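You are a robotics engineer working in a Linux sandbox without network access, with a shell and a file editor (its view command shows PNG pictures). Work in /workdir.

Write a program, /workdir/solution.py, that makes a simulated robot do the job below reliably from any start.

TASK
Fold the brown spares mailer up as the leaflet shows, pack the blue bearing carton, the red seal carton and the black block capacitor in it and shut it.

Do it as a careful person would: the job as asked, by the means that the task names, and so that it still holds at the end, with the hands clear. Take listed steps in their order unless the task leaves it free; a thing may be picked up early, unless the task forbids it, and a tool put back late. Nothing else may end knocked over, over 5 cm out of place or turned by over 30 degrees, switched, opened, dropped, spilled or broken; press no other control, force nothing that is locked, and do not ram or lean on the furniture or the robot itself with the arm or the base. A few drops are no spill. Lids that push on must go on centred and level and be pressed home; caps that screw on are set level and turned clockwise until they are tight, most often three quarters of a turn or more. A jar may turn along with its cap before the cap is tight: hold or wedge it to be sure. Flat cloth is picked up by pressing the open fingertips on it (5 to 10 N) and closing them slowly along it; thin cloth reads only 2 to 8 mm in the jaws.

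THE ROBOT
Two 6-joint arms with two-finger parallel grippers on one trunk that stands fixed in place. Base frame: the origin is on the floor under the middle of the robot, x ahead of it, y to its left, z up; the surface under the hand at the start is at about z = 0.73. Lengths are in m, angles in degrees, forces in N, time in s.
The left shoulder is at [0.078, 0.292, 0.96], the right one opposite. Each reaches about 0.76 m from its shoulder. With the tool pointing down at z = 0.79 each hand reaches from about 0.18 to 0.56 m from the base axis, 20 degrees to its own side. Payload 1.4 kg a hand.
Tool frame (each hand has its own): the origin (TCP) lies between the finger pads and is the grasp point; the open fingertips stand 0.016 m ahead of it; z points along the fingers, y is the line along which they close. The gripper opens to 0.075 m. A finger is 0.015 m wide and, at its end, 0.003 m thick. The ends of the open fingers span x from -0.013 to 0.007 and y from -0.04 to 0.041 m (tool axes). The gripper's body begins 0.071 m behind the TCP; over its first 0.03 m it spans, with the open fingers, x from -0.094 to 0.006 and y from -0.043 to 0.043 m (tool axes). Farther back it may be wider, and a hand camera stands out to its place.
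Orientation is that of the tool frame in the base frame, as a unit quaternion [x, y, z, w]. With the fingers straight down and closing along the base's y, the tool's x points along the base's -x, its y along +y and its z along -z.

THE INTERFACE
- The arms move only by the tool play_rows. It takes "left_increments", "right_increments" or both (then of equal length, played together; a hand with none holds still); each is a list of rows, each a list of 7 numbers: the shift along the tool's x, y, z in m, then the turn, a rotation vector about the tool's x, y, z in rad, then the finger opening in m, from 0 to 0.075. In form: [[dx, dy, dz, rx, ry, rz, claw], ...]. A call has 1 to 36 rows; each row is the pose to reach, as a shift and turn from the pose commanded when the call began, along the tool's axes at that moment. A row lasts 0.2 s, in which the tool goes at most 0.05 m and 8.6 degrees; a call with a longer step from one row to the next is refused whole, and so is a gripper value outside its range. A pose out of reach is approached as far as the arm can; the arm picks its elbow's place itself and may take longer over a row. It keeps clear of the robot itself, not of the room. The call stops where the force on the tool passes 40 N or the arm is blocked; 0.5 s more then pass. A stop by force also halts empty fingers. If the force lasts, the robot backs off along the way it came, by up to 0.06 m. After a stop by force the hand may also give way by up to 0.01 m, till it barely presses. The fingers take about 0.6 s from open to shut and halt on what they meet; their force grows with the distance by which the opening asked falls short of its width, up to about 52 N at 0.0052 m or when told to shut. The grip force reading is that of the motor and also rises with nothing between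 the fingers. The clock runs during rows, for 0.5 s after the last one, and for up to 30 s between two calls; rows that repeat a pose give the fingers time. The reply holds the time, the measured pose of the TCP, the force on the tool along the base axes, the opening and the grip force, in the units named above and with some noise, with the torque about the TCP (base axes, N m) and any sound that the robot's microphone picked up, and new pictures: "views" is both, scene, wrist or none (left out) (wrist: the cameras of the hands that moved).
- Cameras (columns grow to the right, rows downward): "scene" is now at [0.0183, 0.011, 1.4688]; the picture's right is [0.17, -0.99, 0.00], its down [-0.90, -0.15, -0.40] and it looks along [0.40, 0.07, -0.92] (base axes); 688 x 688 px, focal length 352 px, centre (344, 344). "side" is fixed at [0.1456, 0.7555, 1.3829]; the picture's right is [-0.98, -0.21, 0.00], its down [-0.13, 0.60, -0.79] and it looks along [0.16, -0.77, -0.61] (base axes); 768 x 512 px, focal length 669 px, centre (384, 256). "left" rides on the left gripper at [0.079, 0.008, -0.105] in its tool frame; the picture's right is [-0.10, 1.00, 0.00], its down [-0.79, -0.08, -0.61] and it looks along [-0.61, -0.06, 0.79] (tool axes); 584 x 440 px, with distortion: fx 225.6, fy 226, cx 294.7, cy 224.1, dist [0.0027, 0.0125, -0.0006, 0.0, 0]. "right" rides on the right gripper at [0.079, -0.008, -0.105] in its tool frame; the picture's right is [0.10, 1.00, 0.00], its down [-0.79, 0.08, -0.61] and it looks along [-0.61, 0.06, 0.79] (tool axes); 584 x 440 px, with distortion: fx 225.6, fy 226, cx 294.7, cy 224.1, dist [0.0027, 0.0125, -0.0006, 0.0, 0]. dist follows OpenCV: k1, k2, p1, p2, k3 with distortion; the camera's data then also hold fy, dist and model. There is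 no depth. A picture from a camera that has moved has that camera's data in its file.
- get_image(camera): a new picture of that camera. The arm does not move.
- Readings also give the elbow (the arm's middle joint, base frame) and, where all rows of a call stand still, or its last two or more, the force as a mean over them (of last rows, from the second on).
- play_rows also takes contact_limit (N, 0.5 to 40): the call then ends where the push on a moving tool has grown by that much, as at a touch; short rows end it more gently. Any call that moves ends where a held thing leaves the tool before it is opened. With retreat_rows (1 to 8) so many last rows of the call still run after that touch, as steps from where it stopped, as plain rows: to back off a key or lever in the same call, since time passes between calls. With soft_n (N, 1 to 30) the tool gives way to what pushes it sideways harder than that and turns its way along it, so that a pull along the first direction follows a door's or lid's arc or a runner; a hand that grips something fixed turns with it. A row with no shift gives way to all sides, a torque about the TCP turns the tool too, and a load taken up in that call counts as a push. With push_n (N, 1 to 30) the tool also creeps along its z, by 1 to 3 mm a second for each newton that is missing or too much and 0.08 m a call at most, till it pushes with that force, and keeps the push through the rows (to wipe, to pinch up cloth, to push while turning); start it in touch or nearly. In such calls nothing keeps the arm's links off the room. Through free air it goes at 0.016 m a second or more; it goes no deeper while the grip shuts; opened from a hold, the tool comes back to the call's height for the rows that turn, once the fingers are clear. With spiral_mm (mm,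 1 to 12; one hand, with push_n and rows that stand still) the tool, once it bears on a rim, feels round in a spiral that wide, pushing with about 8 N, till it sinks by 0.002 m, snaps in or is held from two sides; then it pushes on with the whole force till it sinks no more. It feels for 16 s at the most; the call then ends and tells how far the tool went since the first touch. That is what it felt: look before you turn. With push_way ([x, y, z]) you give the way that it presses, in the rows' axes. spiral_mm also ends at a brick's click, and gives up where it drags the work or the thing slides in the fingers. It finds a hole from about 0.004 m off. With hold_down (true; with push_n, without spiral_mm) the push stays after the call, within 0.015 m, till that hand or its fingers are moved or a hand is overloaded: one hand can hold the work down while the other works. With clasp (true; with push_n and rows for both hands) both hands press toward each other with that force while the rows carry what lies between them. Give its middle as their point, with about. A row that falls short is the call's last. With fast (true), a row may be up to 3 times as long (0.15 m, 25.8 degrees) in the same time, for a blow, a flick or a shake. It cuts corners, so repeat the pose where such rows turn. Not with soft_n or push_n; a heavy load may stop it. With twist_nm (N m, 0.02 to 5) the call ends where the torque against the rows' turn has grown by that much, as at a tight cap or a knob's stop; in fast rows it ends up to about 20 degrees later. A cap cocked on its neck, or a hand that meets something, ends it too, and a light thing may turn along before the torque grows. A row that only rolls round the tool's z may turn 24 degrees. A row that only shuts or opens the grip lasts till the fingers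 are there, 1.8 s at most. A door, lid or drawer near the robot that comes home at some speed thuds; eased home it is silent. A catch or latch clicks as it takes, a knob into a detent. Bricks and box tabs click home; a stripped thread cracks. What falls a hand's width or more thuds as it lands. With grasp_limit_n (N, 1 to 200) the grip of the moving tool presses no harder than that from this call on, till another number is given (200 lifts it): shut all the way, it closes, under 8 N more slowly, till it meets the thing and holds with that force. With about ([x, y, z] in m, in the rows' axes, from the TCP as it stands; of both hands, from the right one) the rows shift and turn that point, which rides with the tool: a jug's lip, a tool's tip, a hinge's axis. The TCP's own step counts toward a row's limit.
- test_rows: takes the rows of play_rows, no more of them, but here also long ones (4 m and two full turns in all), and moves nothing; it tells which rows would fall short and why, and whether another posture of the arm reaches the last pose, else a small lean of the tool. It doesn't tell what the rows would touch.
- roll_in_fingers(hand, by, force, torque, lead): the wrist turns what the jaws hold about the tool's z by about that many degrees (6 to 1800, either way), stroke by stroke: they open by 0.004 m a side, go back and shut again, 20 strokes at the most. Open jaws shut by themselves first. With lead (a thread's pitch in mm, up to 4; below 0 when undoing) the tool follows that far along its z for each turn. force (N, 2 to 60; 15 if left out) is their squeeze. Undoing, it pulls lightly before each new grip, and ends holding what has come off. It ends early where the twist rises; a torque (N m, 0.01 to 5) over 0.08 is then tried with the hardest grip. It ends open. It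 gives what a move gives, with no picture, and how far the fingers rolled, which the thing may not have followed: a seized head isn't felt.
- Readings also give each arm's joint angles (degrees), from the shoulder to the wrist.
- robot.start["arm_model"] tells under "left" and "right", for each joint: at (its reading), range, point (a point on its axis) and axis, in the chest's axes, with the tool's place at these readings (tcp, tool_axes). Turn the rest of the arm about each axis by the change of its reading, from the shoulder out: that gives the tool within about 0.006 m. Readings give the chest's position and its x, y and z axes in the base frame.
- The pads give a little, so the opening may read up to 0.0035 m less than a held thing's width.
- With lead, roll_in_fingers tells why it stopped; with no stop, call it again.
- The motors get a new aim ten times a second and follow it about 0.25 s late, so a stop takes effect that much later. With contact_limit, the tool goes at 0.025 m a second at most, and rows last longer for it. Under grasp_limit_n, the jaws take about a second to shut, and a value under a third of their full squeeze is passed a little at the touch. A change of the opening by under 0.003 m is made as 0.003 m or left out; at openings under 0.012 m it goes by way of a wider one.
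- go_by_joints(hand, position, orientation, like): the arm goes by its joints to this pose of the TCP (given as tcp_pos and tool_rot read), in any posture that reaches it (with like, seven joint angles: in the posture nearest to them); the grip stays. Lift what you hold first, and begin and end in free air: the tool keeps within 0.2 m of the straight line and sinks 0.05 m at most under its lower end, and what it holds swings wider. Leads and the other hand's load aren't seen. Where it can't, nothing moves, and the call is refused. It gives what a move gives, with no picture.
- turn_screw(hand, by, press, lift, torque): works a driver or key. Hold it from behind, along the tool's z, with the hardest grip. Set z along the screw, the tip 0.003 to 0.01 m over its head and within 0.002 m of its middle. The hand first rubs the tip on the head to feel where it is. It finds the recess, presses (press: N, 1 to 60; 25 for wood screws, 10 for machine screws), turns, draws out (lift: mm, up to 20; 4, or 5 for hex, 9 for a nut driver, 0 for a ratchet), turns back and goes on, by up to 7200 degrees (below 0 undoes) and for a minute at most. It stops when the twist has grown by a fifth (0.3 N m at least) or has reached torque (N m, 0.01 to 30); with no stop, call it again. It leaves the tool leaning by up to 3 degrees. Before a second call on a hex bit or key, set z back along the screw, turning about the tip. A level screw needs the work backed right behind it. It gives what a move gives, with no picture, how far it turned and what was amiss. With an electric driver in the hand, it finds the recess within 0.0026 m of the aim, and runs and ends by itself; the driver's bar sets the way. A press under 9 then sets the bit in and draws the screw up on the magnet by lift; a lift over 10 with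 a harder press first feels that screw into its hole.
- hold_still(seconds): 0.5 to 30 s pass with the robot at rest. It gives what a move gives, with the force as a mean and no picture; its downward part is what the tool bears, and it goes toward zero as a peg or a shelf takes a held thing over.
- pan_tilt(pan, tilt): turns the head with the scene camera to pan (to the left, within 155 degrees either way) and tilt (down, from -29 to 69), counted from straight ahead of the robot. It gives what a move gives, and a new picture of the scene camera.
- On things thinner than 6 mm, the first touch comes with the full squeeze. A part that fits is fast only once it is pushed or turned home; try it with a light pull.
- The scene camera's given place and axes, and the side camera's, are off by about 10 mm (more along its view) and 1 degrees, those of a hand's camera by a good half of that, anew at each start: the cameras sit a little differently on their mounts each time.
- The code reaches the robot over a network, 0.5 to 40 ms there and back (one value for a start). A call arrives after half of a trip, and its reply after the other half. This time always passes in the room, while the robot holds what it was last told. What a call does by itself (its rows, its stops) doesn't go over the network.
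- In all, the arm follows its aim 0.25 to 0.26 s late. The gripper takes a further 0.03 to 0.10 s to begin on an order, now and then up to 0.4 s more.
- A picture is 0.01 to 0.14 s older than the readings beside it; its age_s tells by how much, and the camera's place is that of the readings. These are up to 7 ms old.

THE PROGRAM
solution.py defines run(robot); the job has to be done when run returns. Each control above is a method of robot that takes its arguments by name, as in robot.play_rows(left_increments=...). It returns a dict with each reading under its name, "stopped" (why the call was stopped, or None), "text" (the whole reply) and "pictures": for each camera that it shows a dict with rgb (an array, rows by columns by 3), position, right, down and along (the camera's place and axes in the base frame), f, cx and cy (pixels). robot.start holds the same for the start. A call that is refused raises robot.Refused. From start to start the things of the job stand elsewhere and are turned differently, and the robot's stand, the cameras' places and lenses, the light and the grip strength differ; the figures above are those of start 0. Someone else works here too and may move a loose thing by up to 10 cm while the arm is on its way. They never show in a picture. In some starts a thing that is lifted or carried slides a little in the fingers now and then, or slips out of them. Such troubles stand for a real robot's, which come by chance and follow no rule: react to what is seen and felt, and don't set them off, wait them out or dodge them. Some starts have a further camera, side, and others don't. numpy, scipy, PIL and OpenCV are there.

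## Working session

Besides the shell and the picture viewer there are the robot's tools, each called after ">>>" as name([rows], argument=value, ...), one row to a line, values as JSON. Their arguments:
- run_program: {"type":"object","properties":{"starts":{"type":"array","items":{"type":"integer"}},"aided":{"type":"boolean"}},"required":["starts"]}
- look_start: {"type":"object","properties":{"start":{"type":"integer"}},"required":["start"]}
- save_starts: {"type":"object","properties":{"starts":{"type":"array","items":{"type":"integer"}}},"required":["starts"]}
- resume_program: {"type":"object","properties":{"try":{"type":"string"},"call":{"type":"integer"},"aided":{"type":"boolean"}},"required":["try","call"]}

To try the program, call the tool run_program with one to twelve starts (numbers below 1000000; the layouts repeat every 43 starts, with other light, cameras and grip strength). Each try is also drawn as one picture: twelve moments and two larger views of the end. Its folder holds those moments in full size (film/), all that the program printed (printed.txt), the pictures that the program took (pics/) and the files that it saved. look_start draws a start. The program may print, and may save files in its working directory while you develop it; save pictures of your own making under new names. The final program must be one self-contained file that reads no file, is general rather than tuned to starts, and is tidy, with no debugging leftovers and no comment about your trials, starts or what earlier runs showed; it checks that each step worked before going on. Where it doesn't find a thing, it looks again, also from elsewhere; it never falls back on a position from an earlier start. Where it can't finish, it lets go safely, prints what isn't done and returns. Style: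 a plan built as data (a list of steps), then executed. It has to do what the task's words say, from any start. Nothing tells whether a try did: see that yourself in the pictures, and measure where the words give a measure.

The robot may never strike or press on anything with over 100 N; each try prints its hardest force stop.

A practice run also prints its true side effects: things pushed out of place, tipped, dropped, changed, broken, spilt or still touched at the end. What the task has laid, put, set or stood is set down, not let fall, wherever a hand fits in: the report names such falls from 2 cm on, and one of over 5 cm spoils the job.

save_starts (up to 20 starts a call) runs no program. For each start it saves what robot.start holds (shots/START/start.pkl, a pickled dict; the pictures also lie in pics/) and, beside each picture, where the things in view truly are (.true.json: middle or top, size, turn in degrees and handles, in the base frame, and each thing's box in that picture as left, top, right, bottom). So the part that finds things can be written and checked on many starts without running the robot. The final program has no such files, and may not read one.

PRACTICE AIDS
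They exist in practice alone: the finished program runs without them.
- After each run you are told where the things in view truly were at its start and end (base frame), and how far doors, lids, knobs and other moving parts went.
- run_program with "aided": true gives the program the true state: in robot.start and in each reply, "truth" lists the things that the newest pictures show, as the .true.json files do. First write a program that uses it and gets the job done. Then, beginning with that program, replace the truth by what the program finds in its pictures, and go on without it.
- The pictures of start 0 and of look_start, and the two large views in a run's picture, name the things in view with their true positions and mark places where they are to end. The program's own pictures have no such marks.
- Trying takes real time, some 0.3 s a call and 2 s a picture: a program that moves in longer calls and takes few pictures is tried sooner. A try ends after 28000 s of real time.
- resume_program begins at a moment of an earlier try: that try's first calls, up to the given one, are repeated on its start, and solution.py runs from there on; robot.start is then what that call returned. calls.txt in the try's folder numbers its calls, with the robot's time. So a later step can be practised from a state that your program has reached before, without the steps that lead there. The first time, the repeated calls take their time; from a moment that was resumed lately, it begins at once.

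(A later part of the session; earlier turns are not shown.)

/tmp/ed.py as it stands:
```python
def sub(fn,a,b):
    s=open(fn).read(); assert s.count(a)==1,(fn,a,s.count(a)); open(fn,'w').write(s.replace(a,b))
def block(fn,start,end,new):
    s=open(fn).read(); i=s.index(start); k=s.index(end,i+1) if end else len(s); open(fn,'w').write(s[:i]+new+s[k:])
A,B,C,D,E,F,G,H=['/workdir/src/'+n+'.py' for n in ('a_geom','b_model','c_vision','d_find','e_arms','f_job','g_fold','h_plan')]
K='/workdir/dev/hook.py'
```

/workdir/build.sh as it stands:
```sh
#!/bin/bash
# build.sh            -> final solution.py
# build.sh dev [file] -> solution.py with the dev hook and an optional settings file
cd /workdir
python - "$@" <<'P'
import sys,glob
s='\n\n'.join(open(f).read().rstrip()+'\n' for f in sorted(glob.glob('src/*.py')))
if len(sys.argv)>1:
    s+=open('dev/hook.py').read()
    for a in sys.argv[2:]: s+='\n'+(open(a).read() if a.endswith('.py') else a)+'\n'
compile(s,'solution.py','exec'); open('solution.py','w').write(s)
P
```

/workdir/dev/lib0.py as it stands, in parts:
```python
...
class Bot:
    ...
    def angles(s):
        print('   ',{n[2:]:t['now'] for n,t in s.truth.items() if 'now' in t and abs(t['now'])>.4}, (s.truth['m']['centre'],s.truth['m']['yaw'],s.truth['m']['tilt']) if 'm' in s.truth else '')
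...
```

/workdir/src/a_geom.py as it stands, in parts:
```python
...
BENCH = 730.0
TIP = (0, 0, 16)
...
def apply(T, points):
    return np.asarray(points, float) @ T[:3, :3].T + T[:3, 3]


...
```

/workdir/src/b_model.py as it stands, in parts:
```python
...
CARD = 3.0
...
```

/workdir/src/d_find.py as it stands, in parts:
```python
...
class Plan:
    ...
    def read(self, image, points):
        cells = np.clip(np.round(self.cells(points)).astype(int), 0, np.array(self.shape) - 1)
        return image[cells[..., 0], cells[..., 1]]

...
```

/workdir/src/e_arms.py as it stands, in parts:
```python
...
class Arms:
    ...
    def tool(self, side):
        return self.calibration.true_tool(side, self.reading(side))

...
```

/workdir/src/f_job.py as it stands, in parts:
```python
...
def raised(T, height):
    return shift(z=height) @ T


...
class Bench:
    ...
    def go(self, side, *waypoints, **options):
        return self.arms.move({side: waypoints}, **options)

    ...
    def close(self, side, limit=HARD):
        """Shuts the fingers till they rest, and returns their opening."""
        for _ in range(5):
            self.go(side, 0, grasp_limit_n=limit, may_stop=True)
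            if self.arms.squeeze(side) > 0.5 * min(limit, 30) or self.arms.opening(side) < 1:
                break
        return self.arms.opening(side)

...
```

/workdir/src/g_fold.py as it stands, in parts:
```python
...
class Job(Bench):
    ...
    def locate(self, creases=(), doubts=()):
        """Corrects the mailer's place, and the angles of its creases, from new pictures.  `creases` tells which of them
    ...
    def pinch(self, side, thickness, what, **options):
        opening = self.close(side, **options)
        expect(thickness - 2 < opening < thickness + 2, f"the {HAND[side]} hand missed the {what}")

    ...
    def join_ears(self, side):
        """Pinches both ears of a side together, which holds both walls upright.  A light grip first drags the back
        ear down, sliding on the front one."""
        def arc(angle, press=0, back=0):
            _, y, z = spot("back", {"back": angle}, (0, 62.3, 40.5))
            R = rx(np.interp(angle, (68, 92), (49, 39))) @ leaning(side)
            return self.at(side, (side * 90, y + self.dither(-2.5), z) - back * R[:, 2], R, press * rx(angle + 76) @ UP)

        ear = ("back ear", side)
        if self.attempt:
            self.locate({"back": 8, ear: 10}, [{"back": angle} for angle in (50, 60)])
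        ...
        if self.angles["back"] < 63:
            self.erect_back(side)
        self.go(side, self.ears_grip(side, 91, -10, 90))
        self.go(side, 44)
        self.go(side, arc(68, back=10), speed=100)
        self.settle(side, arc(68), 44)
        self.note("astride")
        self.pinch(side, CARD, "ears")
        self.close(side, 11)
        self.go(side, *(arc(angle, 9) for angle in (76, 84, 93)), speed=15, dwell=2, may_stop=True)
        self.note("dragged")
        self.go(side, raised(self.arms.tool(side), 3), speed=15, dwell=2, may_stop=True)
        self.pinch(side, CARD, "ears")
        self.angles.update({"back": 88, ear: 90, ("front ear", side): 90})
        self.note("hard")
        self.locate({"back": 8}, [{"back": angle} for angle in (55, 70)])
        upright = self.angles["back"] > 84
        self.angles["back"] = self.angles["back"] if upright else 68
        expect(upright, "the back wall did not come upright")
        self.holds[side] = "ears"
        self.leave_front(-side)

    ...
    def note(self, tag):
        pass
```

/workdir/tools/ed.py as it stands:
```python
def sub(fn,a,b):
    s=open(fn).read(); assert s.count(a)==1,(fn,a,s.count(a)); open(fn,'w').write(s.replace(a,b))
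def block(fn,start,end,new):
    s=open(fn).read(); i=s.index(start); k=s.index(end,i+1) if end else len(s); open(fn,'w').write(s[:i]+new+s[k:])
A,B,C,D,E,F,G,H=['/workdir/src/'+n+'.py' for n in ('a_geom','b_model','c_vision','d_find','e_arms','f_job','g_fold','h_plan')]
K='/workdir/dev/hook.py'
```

```bash
cd /workdir; python - <<'P'
exec(open('/workdir/tools/ed.py').read())
sub(G,'''        self.close(side, 11)
        self.go(side, *(arc(angle, 9) for angle in (76, 84, 93)), speed=15, dwell=2, may_stop=True)
        self.note("dragged")
        self.go(side, raised(self.arms.tool(side), 3), speed=15, dwell=2, may_stop=True)
        self.pinch(side, CARD, "ears")
        self.angles.update({"back": 88, ear: 90, ("front ear", side): 90})
        self.note("hard")
        self.locate({"back": 8}, [{"back": angle} for angle in (55, 70)])
''','''        self.close(side, 11)
        self.go(side, *(arc(angle, 9) for angle in (76, 84, 93)), speed=15, dwell=2, may_stop=True)
        self.note("dragged")
        for rise in (np.clip(BENCH + 12.5 - apply(self.arms.tool(side), TIP)[2], 3, 6.5), 2, 2):
            self.close(side, 11)
            self.go(side, raised(self.arms.tool(side), rise), speed=15, dwell=2, may_stop=True)
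            self.pinch(side, CARD, "ears")
            self.angles.update({"back": 88, ear: 90, ("front ear", side): 90})
            self.note("hard")
            self.locate({"back": 8}, [{"back": angle} for angle in (55, 70)])
            if self.angles["back"] < 91.5:
                break
''')
sub(G,'''ear down, sliding on the front one."""''','''ear down, sliding on the front one, and lets it up again till the back wall no longer leans in."""''')
P
grep -n "^BENCH\|def on_bench" -A2 src/*.py | head; ./build.sh dev "NOTES=lambda i: False" "VERBOSE=lambda i: i in (15,28)"
```

```text
src/a_geom.py:18:BENCH = 730.0
src/a_geom.py-19-TIP = (0, 0, 16)
src/a_geom.py-20-UP = np.array([0, 0, 1.0])
--
src/a_geom.py:110:def on_bench(x, y, yaw):
src/a_geom.py-111-    return pose(rz(yaw), (x, y, BENCH))
src/a_geom.py-112-
```

>>> run_program(starts=[99,108,109,110,111,112,113,114,116,117,118,119], aided=true)

```text
start 99: the program ran to its end; ended at 567 s after 449 calls; force stops 1, the hardest at 42 N; side effects: none; picture: runs/109_start99/film.png
truly, at the start (base frame, m): brown spares mailer middle [0.37, 0.033, 0.731], turned -99.0 degrees; blue bearing carton middle [0.542, 0.305, 0.738], turned -162.0 degrees; brown spares mailer inside top [0.374, 0.032, 0.733], turned -99.0 degrees; red seal carton middle [0.301, 0.429, 0.74], turned 136.0 degrees; black block capacitor middle [0.464, -0.184, 0.739], turned 17.0 degrees; brown spares mailer left front ear middle [0.308, 0.157, 0.731], turned to -0.0 degrees (shut 90.0, open 0.0); brown spares mailer left inner wall middle [0.401, 0.224, 0.731], turned to -0.0 degrees (shut 90.0, open 0.0); brown spares mailer left wall top middle [0.396, 0.19, 0.731], turned to -0.0 degrees (shut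 90.0, open 0.0); brown spares mailer left outer wall middle [0.39, 0.156, 0.731], turned to -0.0 degrees (shut 90.0, open 0.0); brown spares mailer left back ear middle [0.468, 0.13, 0.731], turned to 0.0 degrees (shut 90.0, open 0.0); brown spares mailer front wall middle [0.288, 0.046, 0.731], turned to 0.0 degrees (shut 90.0, open 0.0); brown spares mailer right inner wall middle [0.338, -0.159, 0.731], turned to -0.0 degrees (shut 90.0, open 0.0); brown spares mailer right wall top middle [0.343, -0.125, 0.731], turned to -0.0 degrees (shut 90.0, open 0.0); brown spares mailer back wall middle [0.452, 0.019, 0.731], turned to -0.0 degrees (shut 90.0, open 0.0); brown spares mailer left lid wing middle [0.549, 0.109, 0.731], turned to 0.0 degrees (shut 90.0, open 0.0); brown spares mailer right outer wall middle [0.349, -0.091, 0.731], turned to -0.0 degrees (shut 90.0, open 0.0)
truly, at the end (base frame, m): brown spares mailer middle [0.488, -0.057, 0.731], turned -67.0 degrees; blue bearing carton middle [0.542, 0.305, 0.738], turned -162.0 degrees; brown spares mailer inside top [0.491, -0.055, 0.733], turned -67.0 degrees; red seal carton middle [0.301, 0.429, 0.74], turned 136.0 degrees; black block capacitor middle [0.472, -0.245, 0.739], turned -13.0 degrees; brown spares mailer right front ear middle [0.454, -0.17, 0.761], turned to 87.2 degrees (shut 90.0, open 0.0); brown spares mailer left inner wall middle [0.412, 0.122, 0.732], turned to 0.9 degrees (shut 90.0, open 0.0); brown spares mailer front wall middle [0.413, -0.089, 0.739], turned to 14.5 degrees (shut 90.0, open 0.0); brown spares mailer left wall top middle [0.425, 0.091, 0.732], turned to 0.8 degrees (shut 90.0, open 0.0); brown spares mailer left front ear middle [0.382, -0.001, 0.761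], turned to 82.9 degrees (shut 90.0, open 0.0); brown spares mailer left outer wall middle [0.439, 0.058, 0.732], turned to 0.0 degrees (shut 90.0, open 0.0); brown spares mailer left lid wing middle [0.535, 0.078, 0.835], turned to -0.9 degrees (shut 90.0, open 0.0); brown spares mailer right outer wall middle [0.537, -0.172, 0.732], turned to 0.3 degrees (shut 90.0, open 0.0); brown spares mailer right wall top middle [0.55, -0.204, 0.732], turned to 0.8 degrees (shut 90.0, open 0.0); brown spares mailer right inner wall middle [0.563, -0.235, 0.733], turned to 0.9 degrees (shut 90.0, open 0.0); brown spares mailer left back ear middle [0.491, 0.045, 0.768], turned to 84.8 degrees (shut 90.0, open 0.0)
truly, parts that move: brown spares mailer left front ear turns from 90 (shut) to 0 (open) degrees: -0 at the start, -0 to 171.4 on the way, 82.9 at the end; brown spares mailer left inner wall turns from 90 (shut) to 0 (open) degrees: -0 at the start, -0 to 1.2 on the way, 0.9 at the end; brown spares mailer left wall top turns from 90 (shut) to 0 (open) degrees: -0 at the start, -0 to 1.5 on the way, 0.8 at the end; brown spares mailer left outer wall turns from 90 (shut) to 0 (open) degrees: -0 at the start, -5 to 4.8 on the way, 0 at the end; brown spares mailer left back ear turns from 90 (shut) to 0 (open) degrees: 0 at the start, -0.9 to 167.9 on the way, 84.8 at the end; brown spares mailer front wall turns from 90 (shut) to 0 (open) degrees: 0 at the start, -28 to 89.1 on the way, 14.5 at the end; brown spares mailer right inner wall turns from 90 (shut) to 0 (open) degrees: -0 at the start, -0 to 1.3 on the way, 0.9 at the end; brown spares mailer right wall top turns from 90 (shut) to 0 (open) degrees: -0 at the start, -0.1 to 2.9 on the way, 0.8 at the end
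   [110] STOP row 1 (right hand): the held thing left the tool; the command
   [111] STOP ght hand): the held thing left the tool; the commanded pose i
15 [179] join the left ears: 383,-8,-89/380,-5,-88 back89/92 feR78/87 beR82/87
16 [211-270] FAIL 383,-8,-89/438,-21,-57 front87/-0 back89/82 beL90/60 oR90/10 :: roll the right side wall: the tab did not click
16 [274-342] FAIL 398,-3,-83/440,-19,-55 front84/0 lid-9 beL90/60 tL-6/1 wR-7 oR90/0 :: roll the right side wall: the tab did not click
   [356] REACH right row 6 (row 6: joint 4 at its end (1 is at the shoulder); short by 0.009 m and 4.0 degrees)
16 [346-415] FAIL 405,-7,-79/452,-32,-61 front78/4 lid-9 beL90/69 oL-8/0 wR2 oR90/0 :: roll the right side wall: the tab did not click
   [429] REACH right row 6 (row 6: joint 4 at its end (1 is at the shoulder); short by 0.017 m and 7.0 degrees)
   [432] STOP row 3 (left hand): the force on the tool passed its limit at 
16 [419-437] FAIL 407,-9,-76/491,-64,-62,t1 front72/14 lid-9 feL91/84 beL90/85 wL4/-1 wR-6 oR26/1 tR76/1 :: roll the right side wall: stopped in row 3 (left hand): the force on the tool passed its limit at 42 N (the readings are from after the stop); the commanded pose is now the measured one
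   [444] REACH right row 5 (row 5: joint 4 at its end (1 is at the shoulder); short by 0.017 m and 0.0 degrees)
UNDONE ['roll the right side wall']

start 108: the program ran to its end; ended at 391 s after 300 calls; force stops 5, the hardest at 48 N; side effects: none; picture: runs/109_start108/film.png
truly, at the start (base frame, m): brown spares mailer middle [0.32, 0.029, 0.731], turned -118.0 degrees; blue bearing carton middle [0.294, 0.389, 0.738], turned 175.0 degrees; brown spares mailer inside top [0.323, 0.027, 0.733], turned -118.0 degrees; red seal carton middle [0.549, 0.314, 0.74], turned 79.0 degrees; black block capacitor middle [0.476, -0.25, 0.739], turned -111.0 degrees; brown spares mailer right outer wall middle [0.26, -0.081, 0.731], turned to -0.0 degrees (shut 90.0, open 0.0); brown spares mailer right front ear middle [0.195, -0.031, 0.731], turned to -0.0 degrees (shut 90.0, open 0.0); brown spares mailer front wall middle [0.247, 0.068, 0.731], turned to 0.0 degrees (shut 90.0, open 0.0); brown spares mailer right wall top middle [0.244, -0.112, 0.731], turned to -0.0 degrees (shut 90.0, open 0.0); brown spares mailer right back ear middle [0.338, -0.109, 0.731], turned to 0.0 degrees (shut 90.0, open 0.0); brown spares mailer back wall middle [0.393, -0.01, 0.731], turned to -0.0 degrees (shut 90.0, open 0.0); brown spares mailer right inner wall middle [0.228, -0.142, 0.731], turned to -0.0 degrees (shut 90.0, open 0.0); brown spares mailer left inner wall middle [0.412, 0.2, 0.731], turned to -0.0 degrees (shut 90.0, open 0.0); brown spares mailer left wall top middle [0.396, 0.17, 0.731], turned to -0.0 degrees (shut 90.0, open 0.0); brown spares mailer left front ear middle [0.301, 0.167, 0.731], turned to -0.0 degrees (shut 90.0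, open 0.0); brown spares mailer left outer wall middle [0.379, 0.139, 0.731], turned to -0.0 degrees (shut 90.0, open 0.0)
truly, at the end (base frame, m): brown spares mailer middle [0.398, 0.01, 0.731], turned -86.0 degrees; blue bearing carton middle [0.294, 0.389, 0.738], turned 175.0 degrees; brown spares mailer inside top [0.402, 0.01, 0.733], turned -86.0 degrees; red seal carton middle [0.549, 0.314, 0.74], turned 79.0 degrees; black block capacitor middle [0.501, -0.253, 0.739], turned -84.0 degrees; brown spares mailer left inner wall middle [0.384, 0.203, 0.733], turned to 1.2 degrees (shut 90.0, open 0.0); brown spares mailer left front ear middle [0.338, 0.096, 0.769], turned to 87.5 degrees (shut 90.0, open 0.0); brown spares mailer right inner wall middle [0.406, -0.109, 0.808], turned to 32.5 degrees (shut 90.0, open 0.0); brown spares mailer left wall top middle [0.386, 0.169, 0.732], turned to 1.1 degrees (shut 90.0, open 0.0); brown spares mailer right wall top middle [0.408, -0.127, 0.78], turned to 48.6 degrees (shut 90.0, open 0.0); brown spares mailer right front ear middle [0.352, -0.085, 0.769], turned to 87.8 degrees (shut 90.0, open 0.0); brown spares mailer left outer wall middle [0.389, 0.134, 0.732], turned to 0.0 degrees (shut 90.0, open 0.0); brown spares mailer left lid wing middle [0.485, 0.121, 0.836], turned to -1.1 degrees (shut 90.0, open 0.0); brown spares mailer left back ear middle [0.433, 0.104, 0.768], turned to 86.0 degrees (shut 90.0, open 0.0); brown spares mailer right outer wall middle [0.406, -0.106, 0.754], turned to 45.3 degrees (shut 90.0, open 0.0); brown spares mailer right back ear middle [0.446, -0.079, 0.768], turned to 84.8 degrees (shut 90.0, open 0.0)
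truly, parts that move: brown spares mailer right outer wall turns from 90 (shut) to 0 (open) degrees: -0 at the start, -0 to 86.1 on the way, 45.3 at the end; brown spares mailer right front ear turns from 90 (shut) to 0 (open) degrees: -0 at the start, -0 to 172 on the way, 87.8 at the end; brown spares mailer front wall turns from 90 (shut) to 0 (open) degrees: 0 at the start, -26.6 to 89.1 on the way, 50.8 at the end; brown spares mailer right wall top turns from 90 (shut) to 0 (open) degrees: -0 at the start, -0 to 89.8 on the way, 48.6 at the end; brown spares mailer right back ear turns from 90 (shut) to 0 (open) degrees: 0 at the start, 0 to 167.9 on the way, 84.8 at the end; brown spares mailer back wall turns from 90 (shut) to 0 (open) degrees: -0 at the start, -0 to 138.8 on the way, 67.9 at the end; brown spares mailer right inner wall turns from 90 (shut) to 0 (open) degrees: -0 at the start, -0 to 57.1 on the way, 32.5 at the end; brown spares mailer left inner wall turns from 90 (shut) to 0 (open) degrees: -0 at the start, -0 to 1.9 on the way, 1.2 at the end
   [111] STOP row 1 (right hand): the force on the tool passed its limit at
   [112] STOP ght hand): the held thing left the tool; the commanded pose i
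   [182] REACH left  row 1 (row 1: the arm can't take that pose from this posture; short by 0.0 m and 3.0 degrees)
15 [178] join the left ears: 380,-1,-90/389,-2,-91 back91/90
   [213] STOP row 7 (right hand): the force on the tool passed its limit at
16 [200-218] FAIL 388,4,-88/401,6,-84 lid1 wR-3/-3 oR-0/85 tR0/88 iR1/26 :: roll the right side wall: stopped in row 7 (right hand): the force on the tool passed its limit at 43 N (the readings are from after the stop); the commanded pose is now the measured one
   [237] STOP row 7 (right hand): the force on the tool passed its limit at
16 [221-242] FAIL 390,6,-85/404,15,-82 lid-1 wR-17/-20 tR35/85 :: roll the right side wall: stopped in row 7 (right hand): the force on the tool passed its limit at 47 N (the readings are from after the stop); the commanded pose is now the measured one
   [261] STOP row 6 (right hand): the force on the tool passed its limit at
16 [245-266] FAIL 393,12,-83/402,15,-83 lid-1 feR92/109 beR82/110 wR-16/-21 oR46/59 tR47/74 iR20/41 :: roll the right side wall: stopped in row 6 (right hand): the force on the tool passed its limit at 48 N (the readings are from after the stop); the commanded pose is now the measured one
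   [285] STOP row 7 (right hand): the force on the tool passed its limit at
16 [269-290] FAIL 395,18,-82/397,10,-86 lid-2 feR87/130 beR81/88 wR-16/-21 oR45/74 tR56/61 iR16/52 :: roll the right side wall: stopped in row 7 (right hand): the force on the tool passed its limit at 47 N (the readings are from after the stop); the commanded pose is now the measured one
UNDONE ['roll the right side wall']

start 109: the program ran to its end; ended at 570 s after 417 calls; force stops 0; side effects: none; picture: runs/109_start109/film.png
truly, at the start (base frame, m): brown spares mailer middle [0.347, -0.127, 0.731], turned -111.0 degrees; blue bearing carton middle [0.569, 0.077, 0.738], turned 22.0 degrees; brown spares mailer inside top [0.35, -0.128, 0.733], turned -111.0 degrees; red seal carton middle [0.49, 0.145, 0.74], turned 141.0 degrees; black block capacitor middle [0.364, -0.419, 0.739], turned -123.0 degrees; small former block middle [0.38, 0.49, 0.736], turned 8.0 degrees; large former block middle [0.37, 0.39, 0.736], turned -8.0 degrees; steel clamp collar middle [0.495, 0.405, 0.735], turned -90.0 degrees; brown spares mailer right outer wall middle [0.301, -0.243, 0.731], turned to -0.0 degrees (shut 90.0, open 0.0); medium former block middle [0.53, 0.495, 0.736], turned 0.0 degrees; brown spares mailer right wall top middle [0.288, -0.276, 0.731], turned to -0.0 degrees (shut 90.0, open 0.0); brown spares mailer right back ear middle [0.381, -0.261, 0.731], turned to 0.0 degrees (shut 90.0, open 0.0); brown spares mailer right front ear middle [0.23, -0.202, 0.731], turned to -0.0 degrees (shut 90.0, open 0.0); brown spares mailer right inner wall middle [0.276, -0.307, 0.731], turned to -0.0 degrees (shut 90.0, open 0.0); brown spares mailer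 back wall middle [0.424, -0.157, 0.731], turned to -0.0 degrees (shut 90.0, open 0.0); brass wing nut middle [0.57, 0.38, 0.744], turned -65.0 degrees
truly, at the end (base frame, m): brown spares mailer middle [0.383, -0.007, 0.731], turned -91.0 degrees; blue bearing carton middle [0.382, 0.035, 0.741], turned -1.0 degrees; brown spares mailer inside top [0.387, -0.007, 0.733], turned -91.0 degrees; red seal carton middle [0.382, -0.01, 0.743], turned 176.0 degrees; brown spares mailer right wall top middle [0.381, -0.097, 0.795], turned to 80.5 degrees (shut 90.0, open 0.0); brown spares mailer left wall top middle [0.384, 0.083, 0.795], turned to 80.5 degrees (shut 90.0, open 0.0); large former block middle [0.37, 0.39, 0.736], turned -8.0 degrees; brown spares mailer right front ear middle [0.352, -0.097, 0.762], turned to 89.5 degrees (shut 90.0, open 0.0); brown spares mailer left front ear middle [0.355, 0.084, 0.762], turned to 89.5 degrees (shut 90.0, open 0.0); brown spares mailer right outer wall middle [0.381, -0.1, 0.763], turned to 89.6 degrees (shut 90.0, open 0.0); brown spares mailer left outer wall middle [0.384, 0.087, 0.763], turned to 89.6 degrees (shut 90.0, open 0.0); brown spares mailer right inner wall middle [0.381, -0.093, 0.765], turned to 98.8 degrees (shut 90.0, open 0.0); brown spares mailer left inner wall middle [0.384, 0.079, 0.765], turned to 98.7 degrees (shut 90.0, open 0.0); brown spares mailer right lid wing middle [0.383, -0.084, 0.77], turned to 102.5 degrees (shut 90.0, open 0.0); brown spares mailer left lid wing middle [0.385, 0.07, 0.77], turned to 101.5 degrees (shut 90.0, open 0.0); brown spares mailer right back ear middle [0.41, -0.097, 0.761], turned to 89.5 degrees (shut 90.0, open 0.0)
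truly, parts that move: brown spares mailer right outer wall turns from 90 (shut) to 0 (open) degrees: -0 at the start, -0 to 90.3 on the way, 89.6 at the end; brown spares mailer right wall top turns from 90 (shut) to 0 (open) degrees: -0 at the start, -0.1 to 98.9 on the way, 80.5 at the end; brown spares mailer right back ear turns from 90 (shut) to 0 (open) degrees: 0 at the start, 0 to 169.7 on the way, 89.5 at the end; brown spares mailer right front ear turns from 90 (shut) to 0 (open) degrees: -0 at the start, -0 to 172 on the way, 89.5 at the end; brown spares mailer right inner wall turns from 90 (shut) to 0 (open) degrees: -0 at the start, -0 to 111.4 on the way, 98.8 at the end; brown spares mailer back wall turns from 90 (shut) to 0 (open) degrees: -0 at the start, -0 to 138.4 on the way, 91.2 at the end; brown spares mailer right lid wing turns from 90 (shut) to 0 (open) degrees: 0 at the start, -0.6 to 172 on the way, 102.5 at the end; brown spares mailer front wall turns from 90 (shut) to 0 (open) degrees: 0 at the start, -25.6 to 90.5 on the way, 89.2 at the end
   [133] STOP row 1 (right hand): the held thing left the tool; the command
15 [202] join the left ears: 380,-2,-91/389,-7,-91 back90/89
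   [236] STOP row 1 (right hand): the held thing left the tool; the command
   [242] heard click
   [266] STOP row 3 (left hand): the held thing left the tool; the commande
   [278] heard click
   [405] STOP row 13 (left hand): the held thing left the tool; the command
28 [403] shut the lid: 377,-1,-90/383,-7,-91 lid90 tL87/80 iL90/99 tR92/80
UNDONE []

start 110: the program ran to its end; ended at 480 s after 367 calls; force stops 4, the hardest at 63 N; side effects: none; picture: runs/109_start110/film.png
truly, at the start (base frame, m): brown spares mailer middle [0.416, -0.067, 0.731], turned -22.0 degrees; blue bearing carton middle [0.587, 0.373, 0.738], turned -113.0 degrees; brown spares mailer inside top [0.418, -0.064, 0.733], turned -22.0 degrees; red seal carton middle [0.583, 0.209, 0.74], turned 33.0 degrees; black block capacitor middle [0.307, -0.237, 0.739], turned -66.0 degrees; brown spares mailer front wall middle [0.385, -0.144, 0.731], turned to 0.0 degrees (shut 90.0, open 0.0); brown spares mailer left front ear middle [0.281, -0.101, 0.731], turned to -0.0 degrees (shut 90.0, open 0.0); brown spares mailer right front ear middle [0.49, -0.185, 0.731], turned to -0.0 degrees (shut 90.0, open 0.0); brown spares mailer left outer wall middle [0.3, -0.021, 0.731], turned to -0.0 degrees (shut 90.0, open 0.0); large former block middle [0.37, 0.49, 0.736], turned -8.0 degrees; brown spares mailer right outer wall middle [0.532, -0.114, 0.731], turned to -0.0 degrees (shut 90.0, open 0.0); brown spares mailer left wall top middle [0.268, -0.008, 0.731], turned to -0.0 degrees (shut 90.0, open 0.0); brown spares mailer back wall middle [0.447, 0.01, 0.731], turned to -0.0 degrees (shut 90.0, open 0.0); small former block middle [0.38, 0.59, 0.736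], turned 8.0 degrees; brown spares mailer right wall top middle [0.564, -0.127, 0.731], turned to -0.0 degrees (shut 90.0, open 0.0); brown spares mailer left inner wall middle [0.236, 0.005, 0.731], turned to -0.0 degrees (shut 90.0, open 0.0)
truly, at the end (base frame, m): brown spares mailer middle [0.409, 0.038, 0.731], turned -77.0 degrees; blue bearing carton middle [0.587, 0.373, 0.738], turned -113.0 degrees; brown spares mailer inside top [0.413, 0.039, 0.733], turned -77.0 degrees; red seal carton middle [0.533, 0.245, 0.74], turned -5.0 degrees; black block capacitor middle [0.409, -0.365, 0.739], turned -12.0 degrees; brown spares mailer left inner wall middle [0.366, 0.227, 0.734], turned to 1.2 degrees (shut 90.0, open 0.0); brown spares mailer left front ear middle [0.337, 0.115, 0.769], turned to 86.8 degrees (shut 90.0, open 0.0); brown spares mailer left wall top middle [0.374, 0.194, 0.732], turned to 1.2 degrees (shut 90.0, open 0.0); brown spares mailer left lid wing middle [0.479, 0.162, 0.835], turned to -1.0 degrees (shut 90.0, open 0.0); brown spares mailer left outer wall middle [0.381, 0.16, 0.732], turned to 0.4 degrees (shut 90.0, open 0.0); brown spares mailer right inner wall middle [0.436, -0.082, 0.814], turned to 1.4 degrees (shut 90.0, open 0.0); brown spares mailer left back ear middle [0.43, 0.137, 0.768], turned to 85.7 degrees (shut 90.0, open 0.0); brown spares mailer right front ear middle [0.377, -0.063, 0.769], turned to 86.5 degrees (shut 90.0, open 0.0); brown spares mailer right wall top middle [0.439, -0.092, 0.782], turned to 58.6 degrees (shut 90.0, open 0.0); brown spares mailer right outer wall middle [0.434, -0.073, 0.755], turned to 48.5 degrees (shut 90.0, open 0.0); large former block middle [0.37, 0.49, 0.736],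 turned -8.0 degrees
truly, parts that move: brown spares mailer front wall turns from 90 (shut) to 0 (open) degrees: 0 at the start, -27.7 to 89.9 on the way, 50.1 at the end; brown spares mailer left front ear turns from 90 (shut) to 0 (open) degrees: -0 at the start, -0 to 172 on the way, 86.8 at the end; brown spares mailer right front ear turns from 90 (shut) to 0 (open) degrees: -0 at the start, -0 to 171.5 on the way, 86.5 at the end; brown spares mailer left outer wall turns from 90 (shut) to 0 (open) degrees: -0 at the start, -5 to 4.8 on the way, 0.4 at the end; brown spares mailer right outer wall turns from 90 (shut) to 0 (open) degrees: -0 at the start, -0 to 90.4 on the way, 48.5 at the end; brown spares mailer left wall top turns from 90 (shut) to 0 (open) degrees: -0 at the start, -0.1 to 2.2 on the way, 1.2 at the end; brown spares mailer back wall turns from 90 (shut) to 0 (open) degrees: -0 at the start, -0 to 138.8 on the way, 67.8 at the end; brown spares mailer right wall top turns from 90 (shut) to 0 (open) degrees: -0 at the start, -0.1 to 100.6 on the way, 58.6 at the end
15 [241] join the left ears: 381,-5,-89/391,5,-87 back93/90
   [280] STOP row 7 (right hand): the force on the tool passed its limit at
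16 [273-285] FAIL 381,-5,-89/397,23,-83 back93 feR84/90 beR85/90 wR-6/0 oR-3/90 tR0/94 :: roll the right side wall: stopped in row 7 (right hand): the force on the tool passed its limit at 52 N (the readings are from after the stop); the commanded pose is now the measured one
   [304] STOP row 7 (right hand): the force on the tool passed its limit at
16 [288-309] FAIL 388,2,-85/405,26,-79 front93/87 lid-3 feR84/90 wR-14/-17 oR47/61 tR25/99 iR31/9 :: roll the right side wall: stopped in row 7 (right hand): the force on the tool passed its limit at 63 N (the readings are from after the stop); the commanded pose is now the measured one
   [328] STOP row 7 (right hand): the force on the tool passed its limit at
16 [312-333] FAIL 395,7,-83/411,31,-76 lid-1 feR85/90 wR-15/-20 oR46/58 tR29/101 iR38/9 :: roll the right side wall: stopped in row 7 (right hand): the force on the tool passed its limit at 49 N (the readings are from after the stop); the commanded pose is now the measured one
   [352] STOP row 7 (right hand): the force on the tool passed its limit at
16 [336-357] FAIL 398,13,-81/412,35,-76 lid-2 wR-16/-20 oR46/58 tR32/100 iR32/9 :: roll the right side wall: stopped in row 7 (right hand): the force on the tool passed its limit at 56 N (the readings are from after the stop); the commanded pose is now the measured one
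UNDONE ['roll the right side wall']

start 111: the program ran to its end; ended at 574 s after 416 calls; force stops 1, the hardest at 41 N; side effects: none; picture: runs/109_start111/film.png
truly, at the start (base frame, m): brown spares mailer middle [0.428, -0.097, 0.731], turned -114.0 degrees; blue bearing carton middle [0.459, 0.213, 0.738], turned 10.0 degrees; brown spares mailer inside top [0.432, -0.098, 0.733], turned -114.0 degrees; red seal carton middle [0.29, 0.055, 0.74], turned 105.0 degrees; black block capacitor middle [0.601, -0.376, 0.739], turned -124.0 degrees; brown spares mailer right wall top middle [0.363, -0.243, 0.731], turned to -0.0 degrees (shut 90.0, open 0.0); brown spares mailer right inner wall middle [0.349, -0.274, 0.731], turned to -0.0 degrees (shut 90.0, open 0.0); brown spares mailer right outer wall middle [0.377, -0.211, 0.731], turned to -0.0 degrees (shut 90.0, open 0.0); brown spares mailer right front ear middle [0.308, -0.166, 0.731], turned to -0.0 degrees (shut 90.0, open 0.0); brown spares mailer left front ear middle [0.399, 0.039, 0.731], turned to -0.0 degrees (shut 90.0, open 0.0); brown spares mailer right back ear middle [0.457, -0.233, 0.731], turned to 0.0 degrees (shut 90.0, open 0.0); brown spares mailer front wall middle [0.353, -0.063, 0.731], turned to 0.0 degrees (shut 90.0, open 0.0); brown spares mailer back wall middle [0.504, -0.13, 0.731], turned to -0.0 degrees (shut 90.0, open 0.0); brown spares mailer right lid wing middle [0.535, -0.259, 0.731], turned to 0.0 degrees (shut 90.0, open 0.0); brown spares mailer left outer wall middle [0.479, 0.018, 0.731], turned to -0.0 degrees (shut 90.0, open 0.0); brown spares mailer left wall top middle [0.493, 0.049, 0.731], turned to -0.0 degrees (shut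 90.0, open 0.0)
truly, at the end (base frame, m): brown spares mailer middle [0.379, 0.007, 0.731], turned -86.0 degrees; brown spares mailer inside top [0.383, 0.007, 0.733], turned -86.0 degrees; red seal carton middle [0.381, 0.003, 0.743], turned 179.0 degrees; black block capacitor middle [0.386, -0.045, 0.742], turned -175.0 degrees; brown spares mailer left wall top middle [0.373, 0.097, 0.795], turned to 80.6 degrees (shut 90.0, open 0.0); brown spares mailer right wall top middle [0.386, -0.083, 0.795], turned to 80.8 degrees (shut 90.0, open 0.0); large former block middle [0.37, 0.39, 0.736], turned -8.0 degrees; brown spares mailer right front ear middle [0.356, -0.085, 0.762], turned to 89.5 degrees (shut 90.0, open 0.0); brown spares mailer left front ear middle [0.344, 0.095, 0.762], turned to 89.5 degrees (shut 90.0, open 0.0); brown spares mailer left outer wall middle [0.373, 0.1, 0.763], turned to 89.6 degrees (shut 90.0, open 0.0); brown spares mailer right outer wall middle [0.386, -0.086, 0.763], turned to 89.6 degrees (shut 90.0, open 0.0); brown spares mailer left inner wall middle [0.373, 0.093, 0.765], turned to 98.7 degrees (shut 90.0, open 0.0); brown spares mailer right inner wall middle [0.385, -0.079, 0.765], turned to 98.4 degrees (shut 90.0, open 0.0); brown spares mailer left lid wing middle [0.375, 0.085, 0.77], turned to 99.1 degrees (shut 90.0, open 0.0); brown spares mailer right lid wing middle [0.386, -0.07, 0.77], turned to 103.0 degrees (shut 90.0, open 0.0); brown spares mailer left back ear middle [0.401, 0.099, 0.761], turned to 89.5 degrees (shut 90.0, open 0.0)
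truly, parts that move: brown spares mailer right wall top turns from 90 (shut) to 0 (open) degrees: -0 at the start, -0.1 to 98.8 on the way, 80.8 at the end; brown spares mailer right inner wall turns from 90 (shut) to 0 (open) degrees: -0 at the start, -0 to 110.2 on the way, 98.4 at the end; brown spares mailer right outer wall turns from 90 (shut) to 0 (open) degrees: -0 at the start, -0.4 to 90.3 on the way, 89.6 at the end; brown spares mailer right front ear turns from 90 (shut) to 0 (open) degrees: -0 at the start, -0 to 172 on the way, 89.5 at the end; brown spares mailer left front ear turns from 90 (shut) to 0 (open) degrees: -0 at the start, -0 to 172 on the way, 89.5 at the end; brown spares mailer right back ear turns from 90 (shut) to 0 (open) degrees: 0 at the start, -0.1 to 169.1 on the way, 89.4 at the end; brown spares mailer front wall turns from 90 (shut) to 0 (open) degrees: 0 at the start, -24.2 to 90.8 on the way, 89.2 at the end; brown spares mailer back wall turns from 90 (shut) to 0 (open) degrees: -0 at the start, -0 to 138.7 on the way, 91.2 at the end
   [132] STOP row 1 (right hand): the force on the tool passed its limit at
   [133] STOP ght hand): the held thing left the tool; the commanded pose i
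15 [198] join the left ears: 377,6,-88/385,17,-87 back91/89
   [251] heard click
   [277] STOP row 3 (left hand): the held thing left the tool; the commande
   [289] heard click
28 [405] shut the lid: 373,-3,-87/379,7,-86 lid93 tL86/81 iL90/99 tR92/81
UNDONE []

start 112: the program ran to its end; ended at 522 s after 414 calls; force stops 5, the hardest at 54 N; side effects: none; picture: runs/109_start112/film.png
truly, at the start (base frame, m): brown spares mailer middle [0.455, -0.121, 0.731], turned -39.0 degrees; blue bearing carton middle [0.542, 0.338, 0.738], turned -98.0 degrees; brown spares mailer inside top [0.457, -0.118, 0.733], turned -39.0 degrees; red seal carton middle [0.622, 0.225, 0.74], turned -148.0 degrees; black block capacitor middle [0.378, -0.363, 0.739], turned -118.0 degrees; large former block middle [0.42, 0.49, 0.736], turned -8.0 degrees; small former block middle [0.43, 0.59, 0.736], turned 8.0 degrees; brown spares mailer left front ear middle [0.316, -0.113, 0.731], turned to -0.0 degrees (shut 90.0, open 0.0); brown spares mailer left outer wall middle [0.358, -0.042, 0.731], turned to -0.0 degrees (shut 90.0, open 0.0); brown spares mailer front wall middle [0.403, -0.185, 0.731], turned to 0.0 degrees (shut 90.0, open 0.0); brown spares mailer left wall top middle [0.331, -0.02, 0.731], turned to -0.0 degrees (shut 90.0, open 0.0); brown spares mailer left inner wall middle [0.305, 0.001, 0.731], turned to -0.0 degrees (shut 90.0, open 0.0); steel clamp collar middle [0.545, 0.505, 0.735], turned -90.0 degrees; brown spares mailer left back ear middle [0.419, 0.013, 0.731], turned to 0.0 degrees (shut 90.0, open 0.0); medium former block middle [0.58, 0.595, 0.736], turned 0.0 degrees; brown spares mailer back wall middle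 [0.507, -0.057, 0.731], turned to -0.0 degrees (shut 90.0, open 0.0)
truly, at the end (base frame, m): brown spares mailer middle [0.416, 0.026, 0.731], turned -77.0 degrees; blue bearing carton middle [0.542, 0.338, 0.738], turned -98.0 degrees; brown spares mailer inside top [0.42, 0.027, 0.733], turned -77.0 degrees; red seal carton middle [0.622, 0.225, 0.74], turned -148.0 degrees; black block capacitor middle [0.378, -0.363, 0.739], turned -118.0 degrees; brown spares mailer left inner wall middle [0.372, 0.215, 0.733], turned to 1.2 degrees (shut 90.0, open 0.0); brown spares mailer left wall top middle [0.38, 0.182, 0.732], turned to 1.1 degrees (shut 90.0, open 0.0); brown spares mailer left front ear middle [0.344, 0.103, 0.769], turned to 87.2 degrees (shut 90.0, open 0.0); brown spares mailer left lid wing middle [0.484, 0.15, 0.836], turned to -1.1 degrees (shut 90.0, open 0.0); brown spares mailer left outer wall middle [0.387, 0.148, 0.732], turned to 0.0 degrees (shut 90.0, open 0.0); brown spares mailer left back ear middle [0.436, 0.124, 0.768], turned to 86.4 degrees (shut 90.0, open 0.0); brown spares mailer right front ear middle [0.386, -0.074, 0.769], turned to 87.5 degrees (shut 90.0, open 0.0); brown spares mailer right wall top middle [0.446, -0.105, 0.783], turned to 41.5 degrees (shut 90.0, open 0.0); brown spares mailer right inner wall middle [0.44, -0.08, 0.802], turned to 57.5 degrees (shut 90.0, open 0.0); brown spares mailer right outer wall middle [0.442, -0.085, 0.756], turned to 49.3 degrees (shut 90.0, open 0.0); brown spares mailer front wall middle [0.347, 0.01, 0.756], turned to 51.9 degrees (shut 90.0, open 0.0)
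truly, parts that move: brown spares mailer left front ear turns from 90 (shut) to 0 (open) degrees: -0 at the start, -0 to 172 on the way, 87.2 at the end; brown spares mailer left outer wall turns from 90 (shut) to 0 (open) degrees: -0 at the start, -5.2 to 5.1 on the way, 0 at the end; brown spares mailer front wall turns from 90 (shut) to 0 (open) degrees: 0 at the start, -27.7 to 91 on the way, 51.9 at the end; brown spares mailer left wall top turns from 90 (shut) to 0 (open) degrees: -0 at the start, -0.1 to 2.3 on the way, 1.1 at the end; brown spares mailer left inner wall turns from 90 (shut) to 0 (open) degrees: -0 at the start, -0 to 1.9 on the way, 1.2 at the end; brown spares mailer left back ear turns from 90 (shut) to 0 (open) degrees: 0 at the start, 0 to 170 on the way, 86.4 at the end; brown spares mailer back wall turns from 90 (shut) to 0 (open) degrees: -0 at the start, -0 to 139.1 on the way, 68.1 at the end; brown spares mailer right front ear turns from 90 (shut) to 0 (open) degrees: -0 at the start, -0 to 172 on the way, 87.5 at the end
1 [3-35] FAIL 442,-125,-40/455,-121,-39 :: learn the hands' and cameras' errors: the pictures of the blank do not agree
   [175] STOP row 1 (right hand): the force on the tool passed its limit at
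15 [244-265] FAIL 383,-1,-91/397,3,-89 back68/89 feR79/87 :: join the left ears: the back wall did not come upright
15 [269-289] FAIL 383,1,-90/397,3,-89 back68/87 feR76/87 :: join the left ears: the back wall did not come upright
15 [293] join the left ears: 382,1,-89/395,4,-88 back91/90 feR77/87 oR6/0
   [326] STOP row 8 (right hand): the force on the tool passed its limit at
16 [313-331] FAIL 390,4,-87/412,22,-78 lid3 feR79/89 wR-4/-8 oR1/88 tR-1/93 :: roll the right side wall: stopped in row 8 (right hand): the force on the tool passed its limit at 54 N (the readings are from after the stop); the commanded pose is now the measured one
   [350] STOP row 7 (right hand): the force on the tool passed its limit at
16 [334-355] FAIL 392,6,-84/412,23,-78 lid2 feR80/88 wR-16/-21 oR48/58 tR34/100 iR25/10 :: roll the right side wall: stopped in row 7 (right hand): the force on the tool passed its limit at 48 N (the readings are from after the stop); the commanded pose is now the measured one
   [374] STOP row 8 (right hand): the force on the tool passed its limit at
16 [358-379] FAIL 393,10,-83/404,14,-83 lid-1 feR80/117 wR-19/-21 oR49/89 tR34/19 iR21/103 :: roll the right side wall: stopped in row 8 (right hand): the force on the tool passed its limit at 47 N (the readings are from after the stop); the commanded pose is now the measured one
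   [399] STOP row 7 (right hand): the force on the tool passed its limit at
16 [383-404] FAIL 393,11,-83/415,27,-77 lid-1 feR80/87 wR-19/-21 tR55/48 iR38/73 :: roll the right side wall: stopped in row 7 (right hand): the force on the tool passed its limit at 48 N (the readings are from after the stop); the commanded pose is now the measured one
UNDONE ['roll the right side wall']

start 113: the program ran to its end; ended at 635 s after 450 calls; force stops 0; side effects: none; picture: runs/109_start113/film.png
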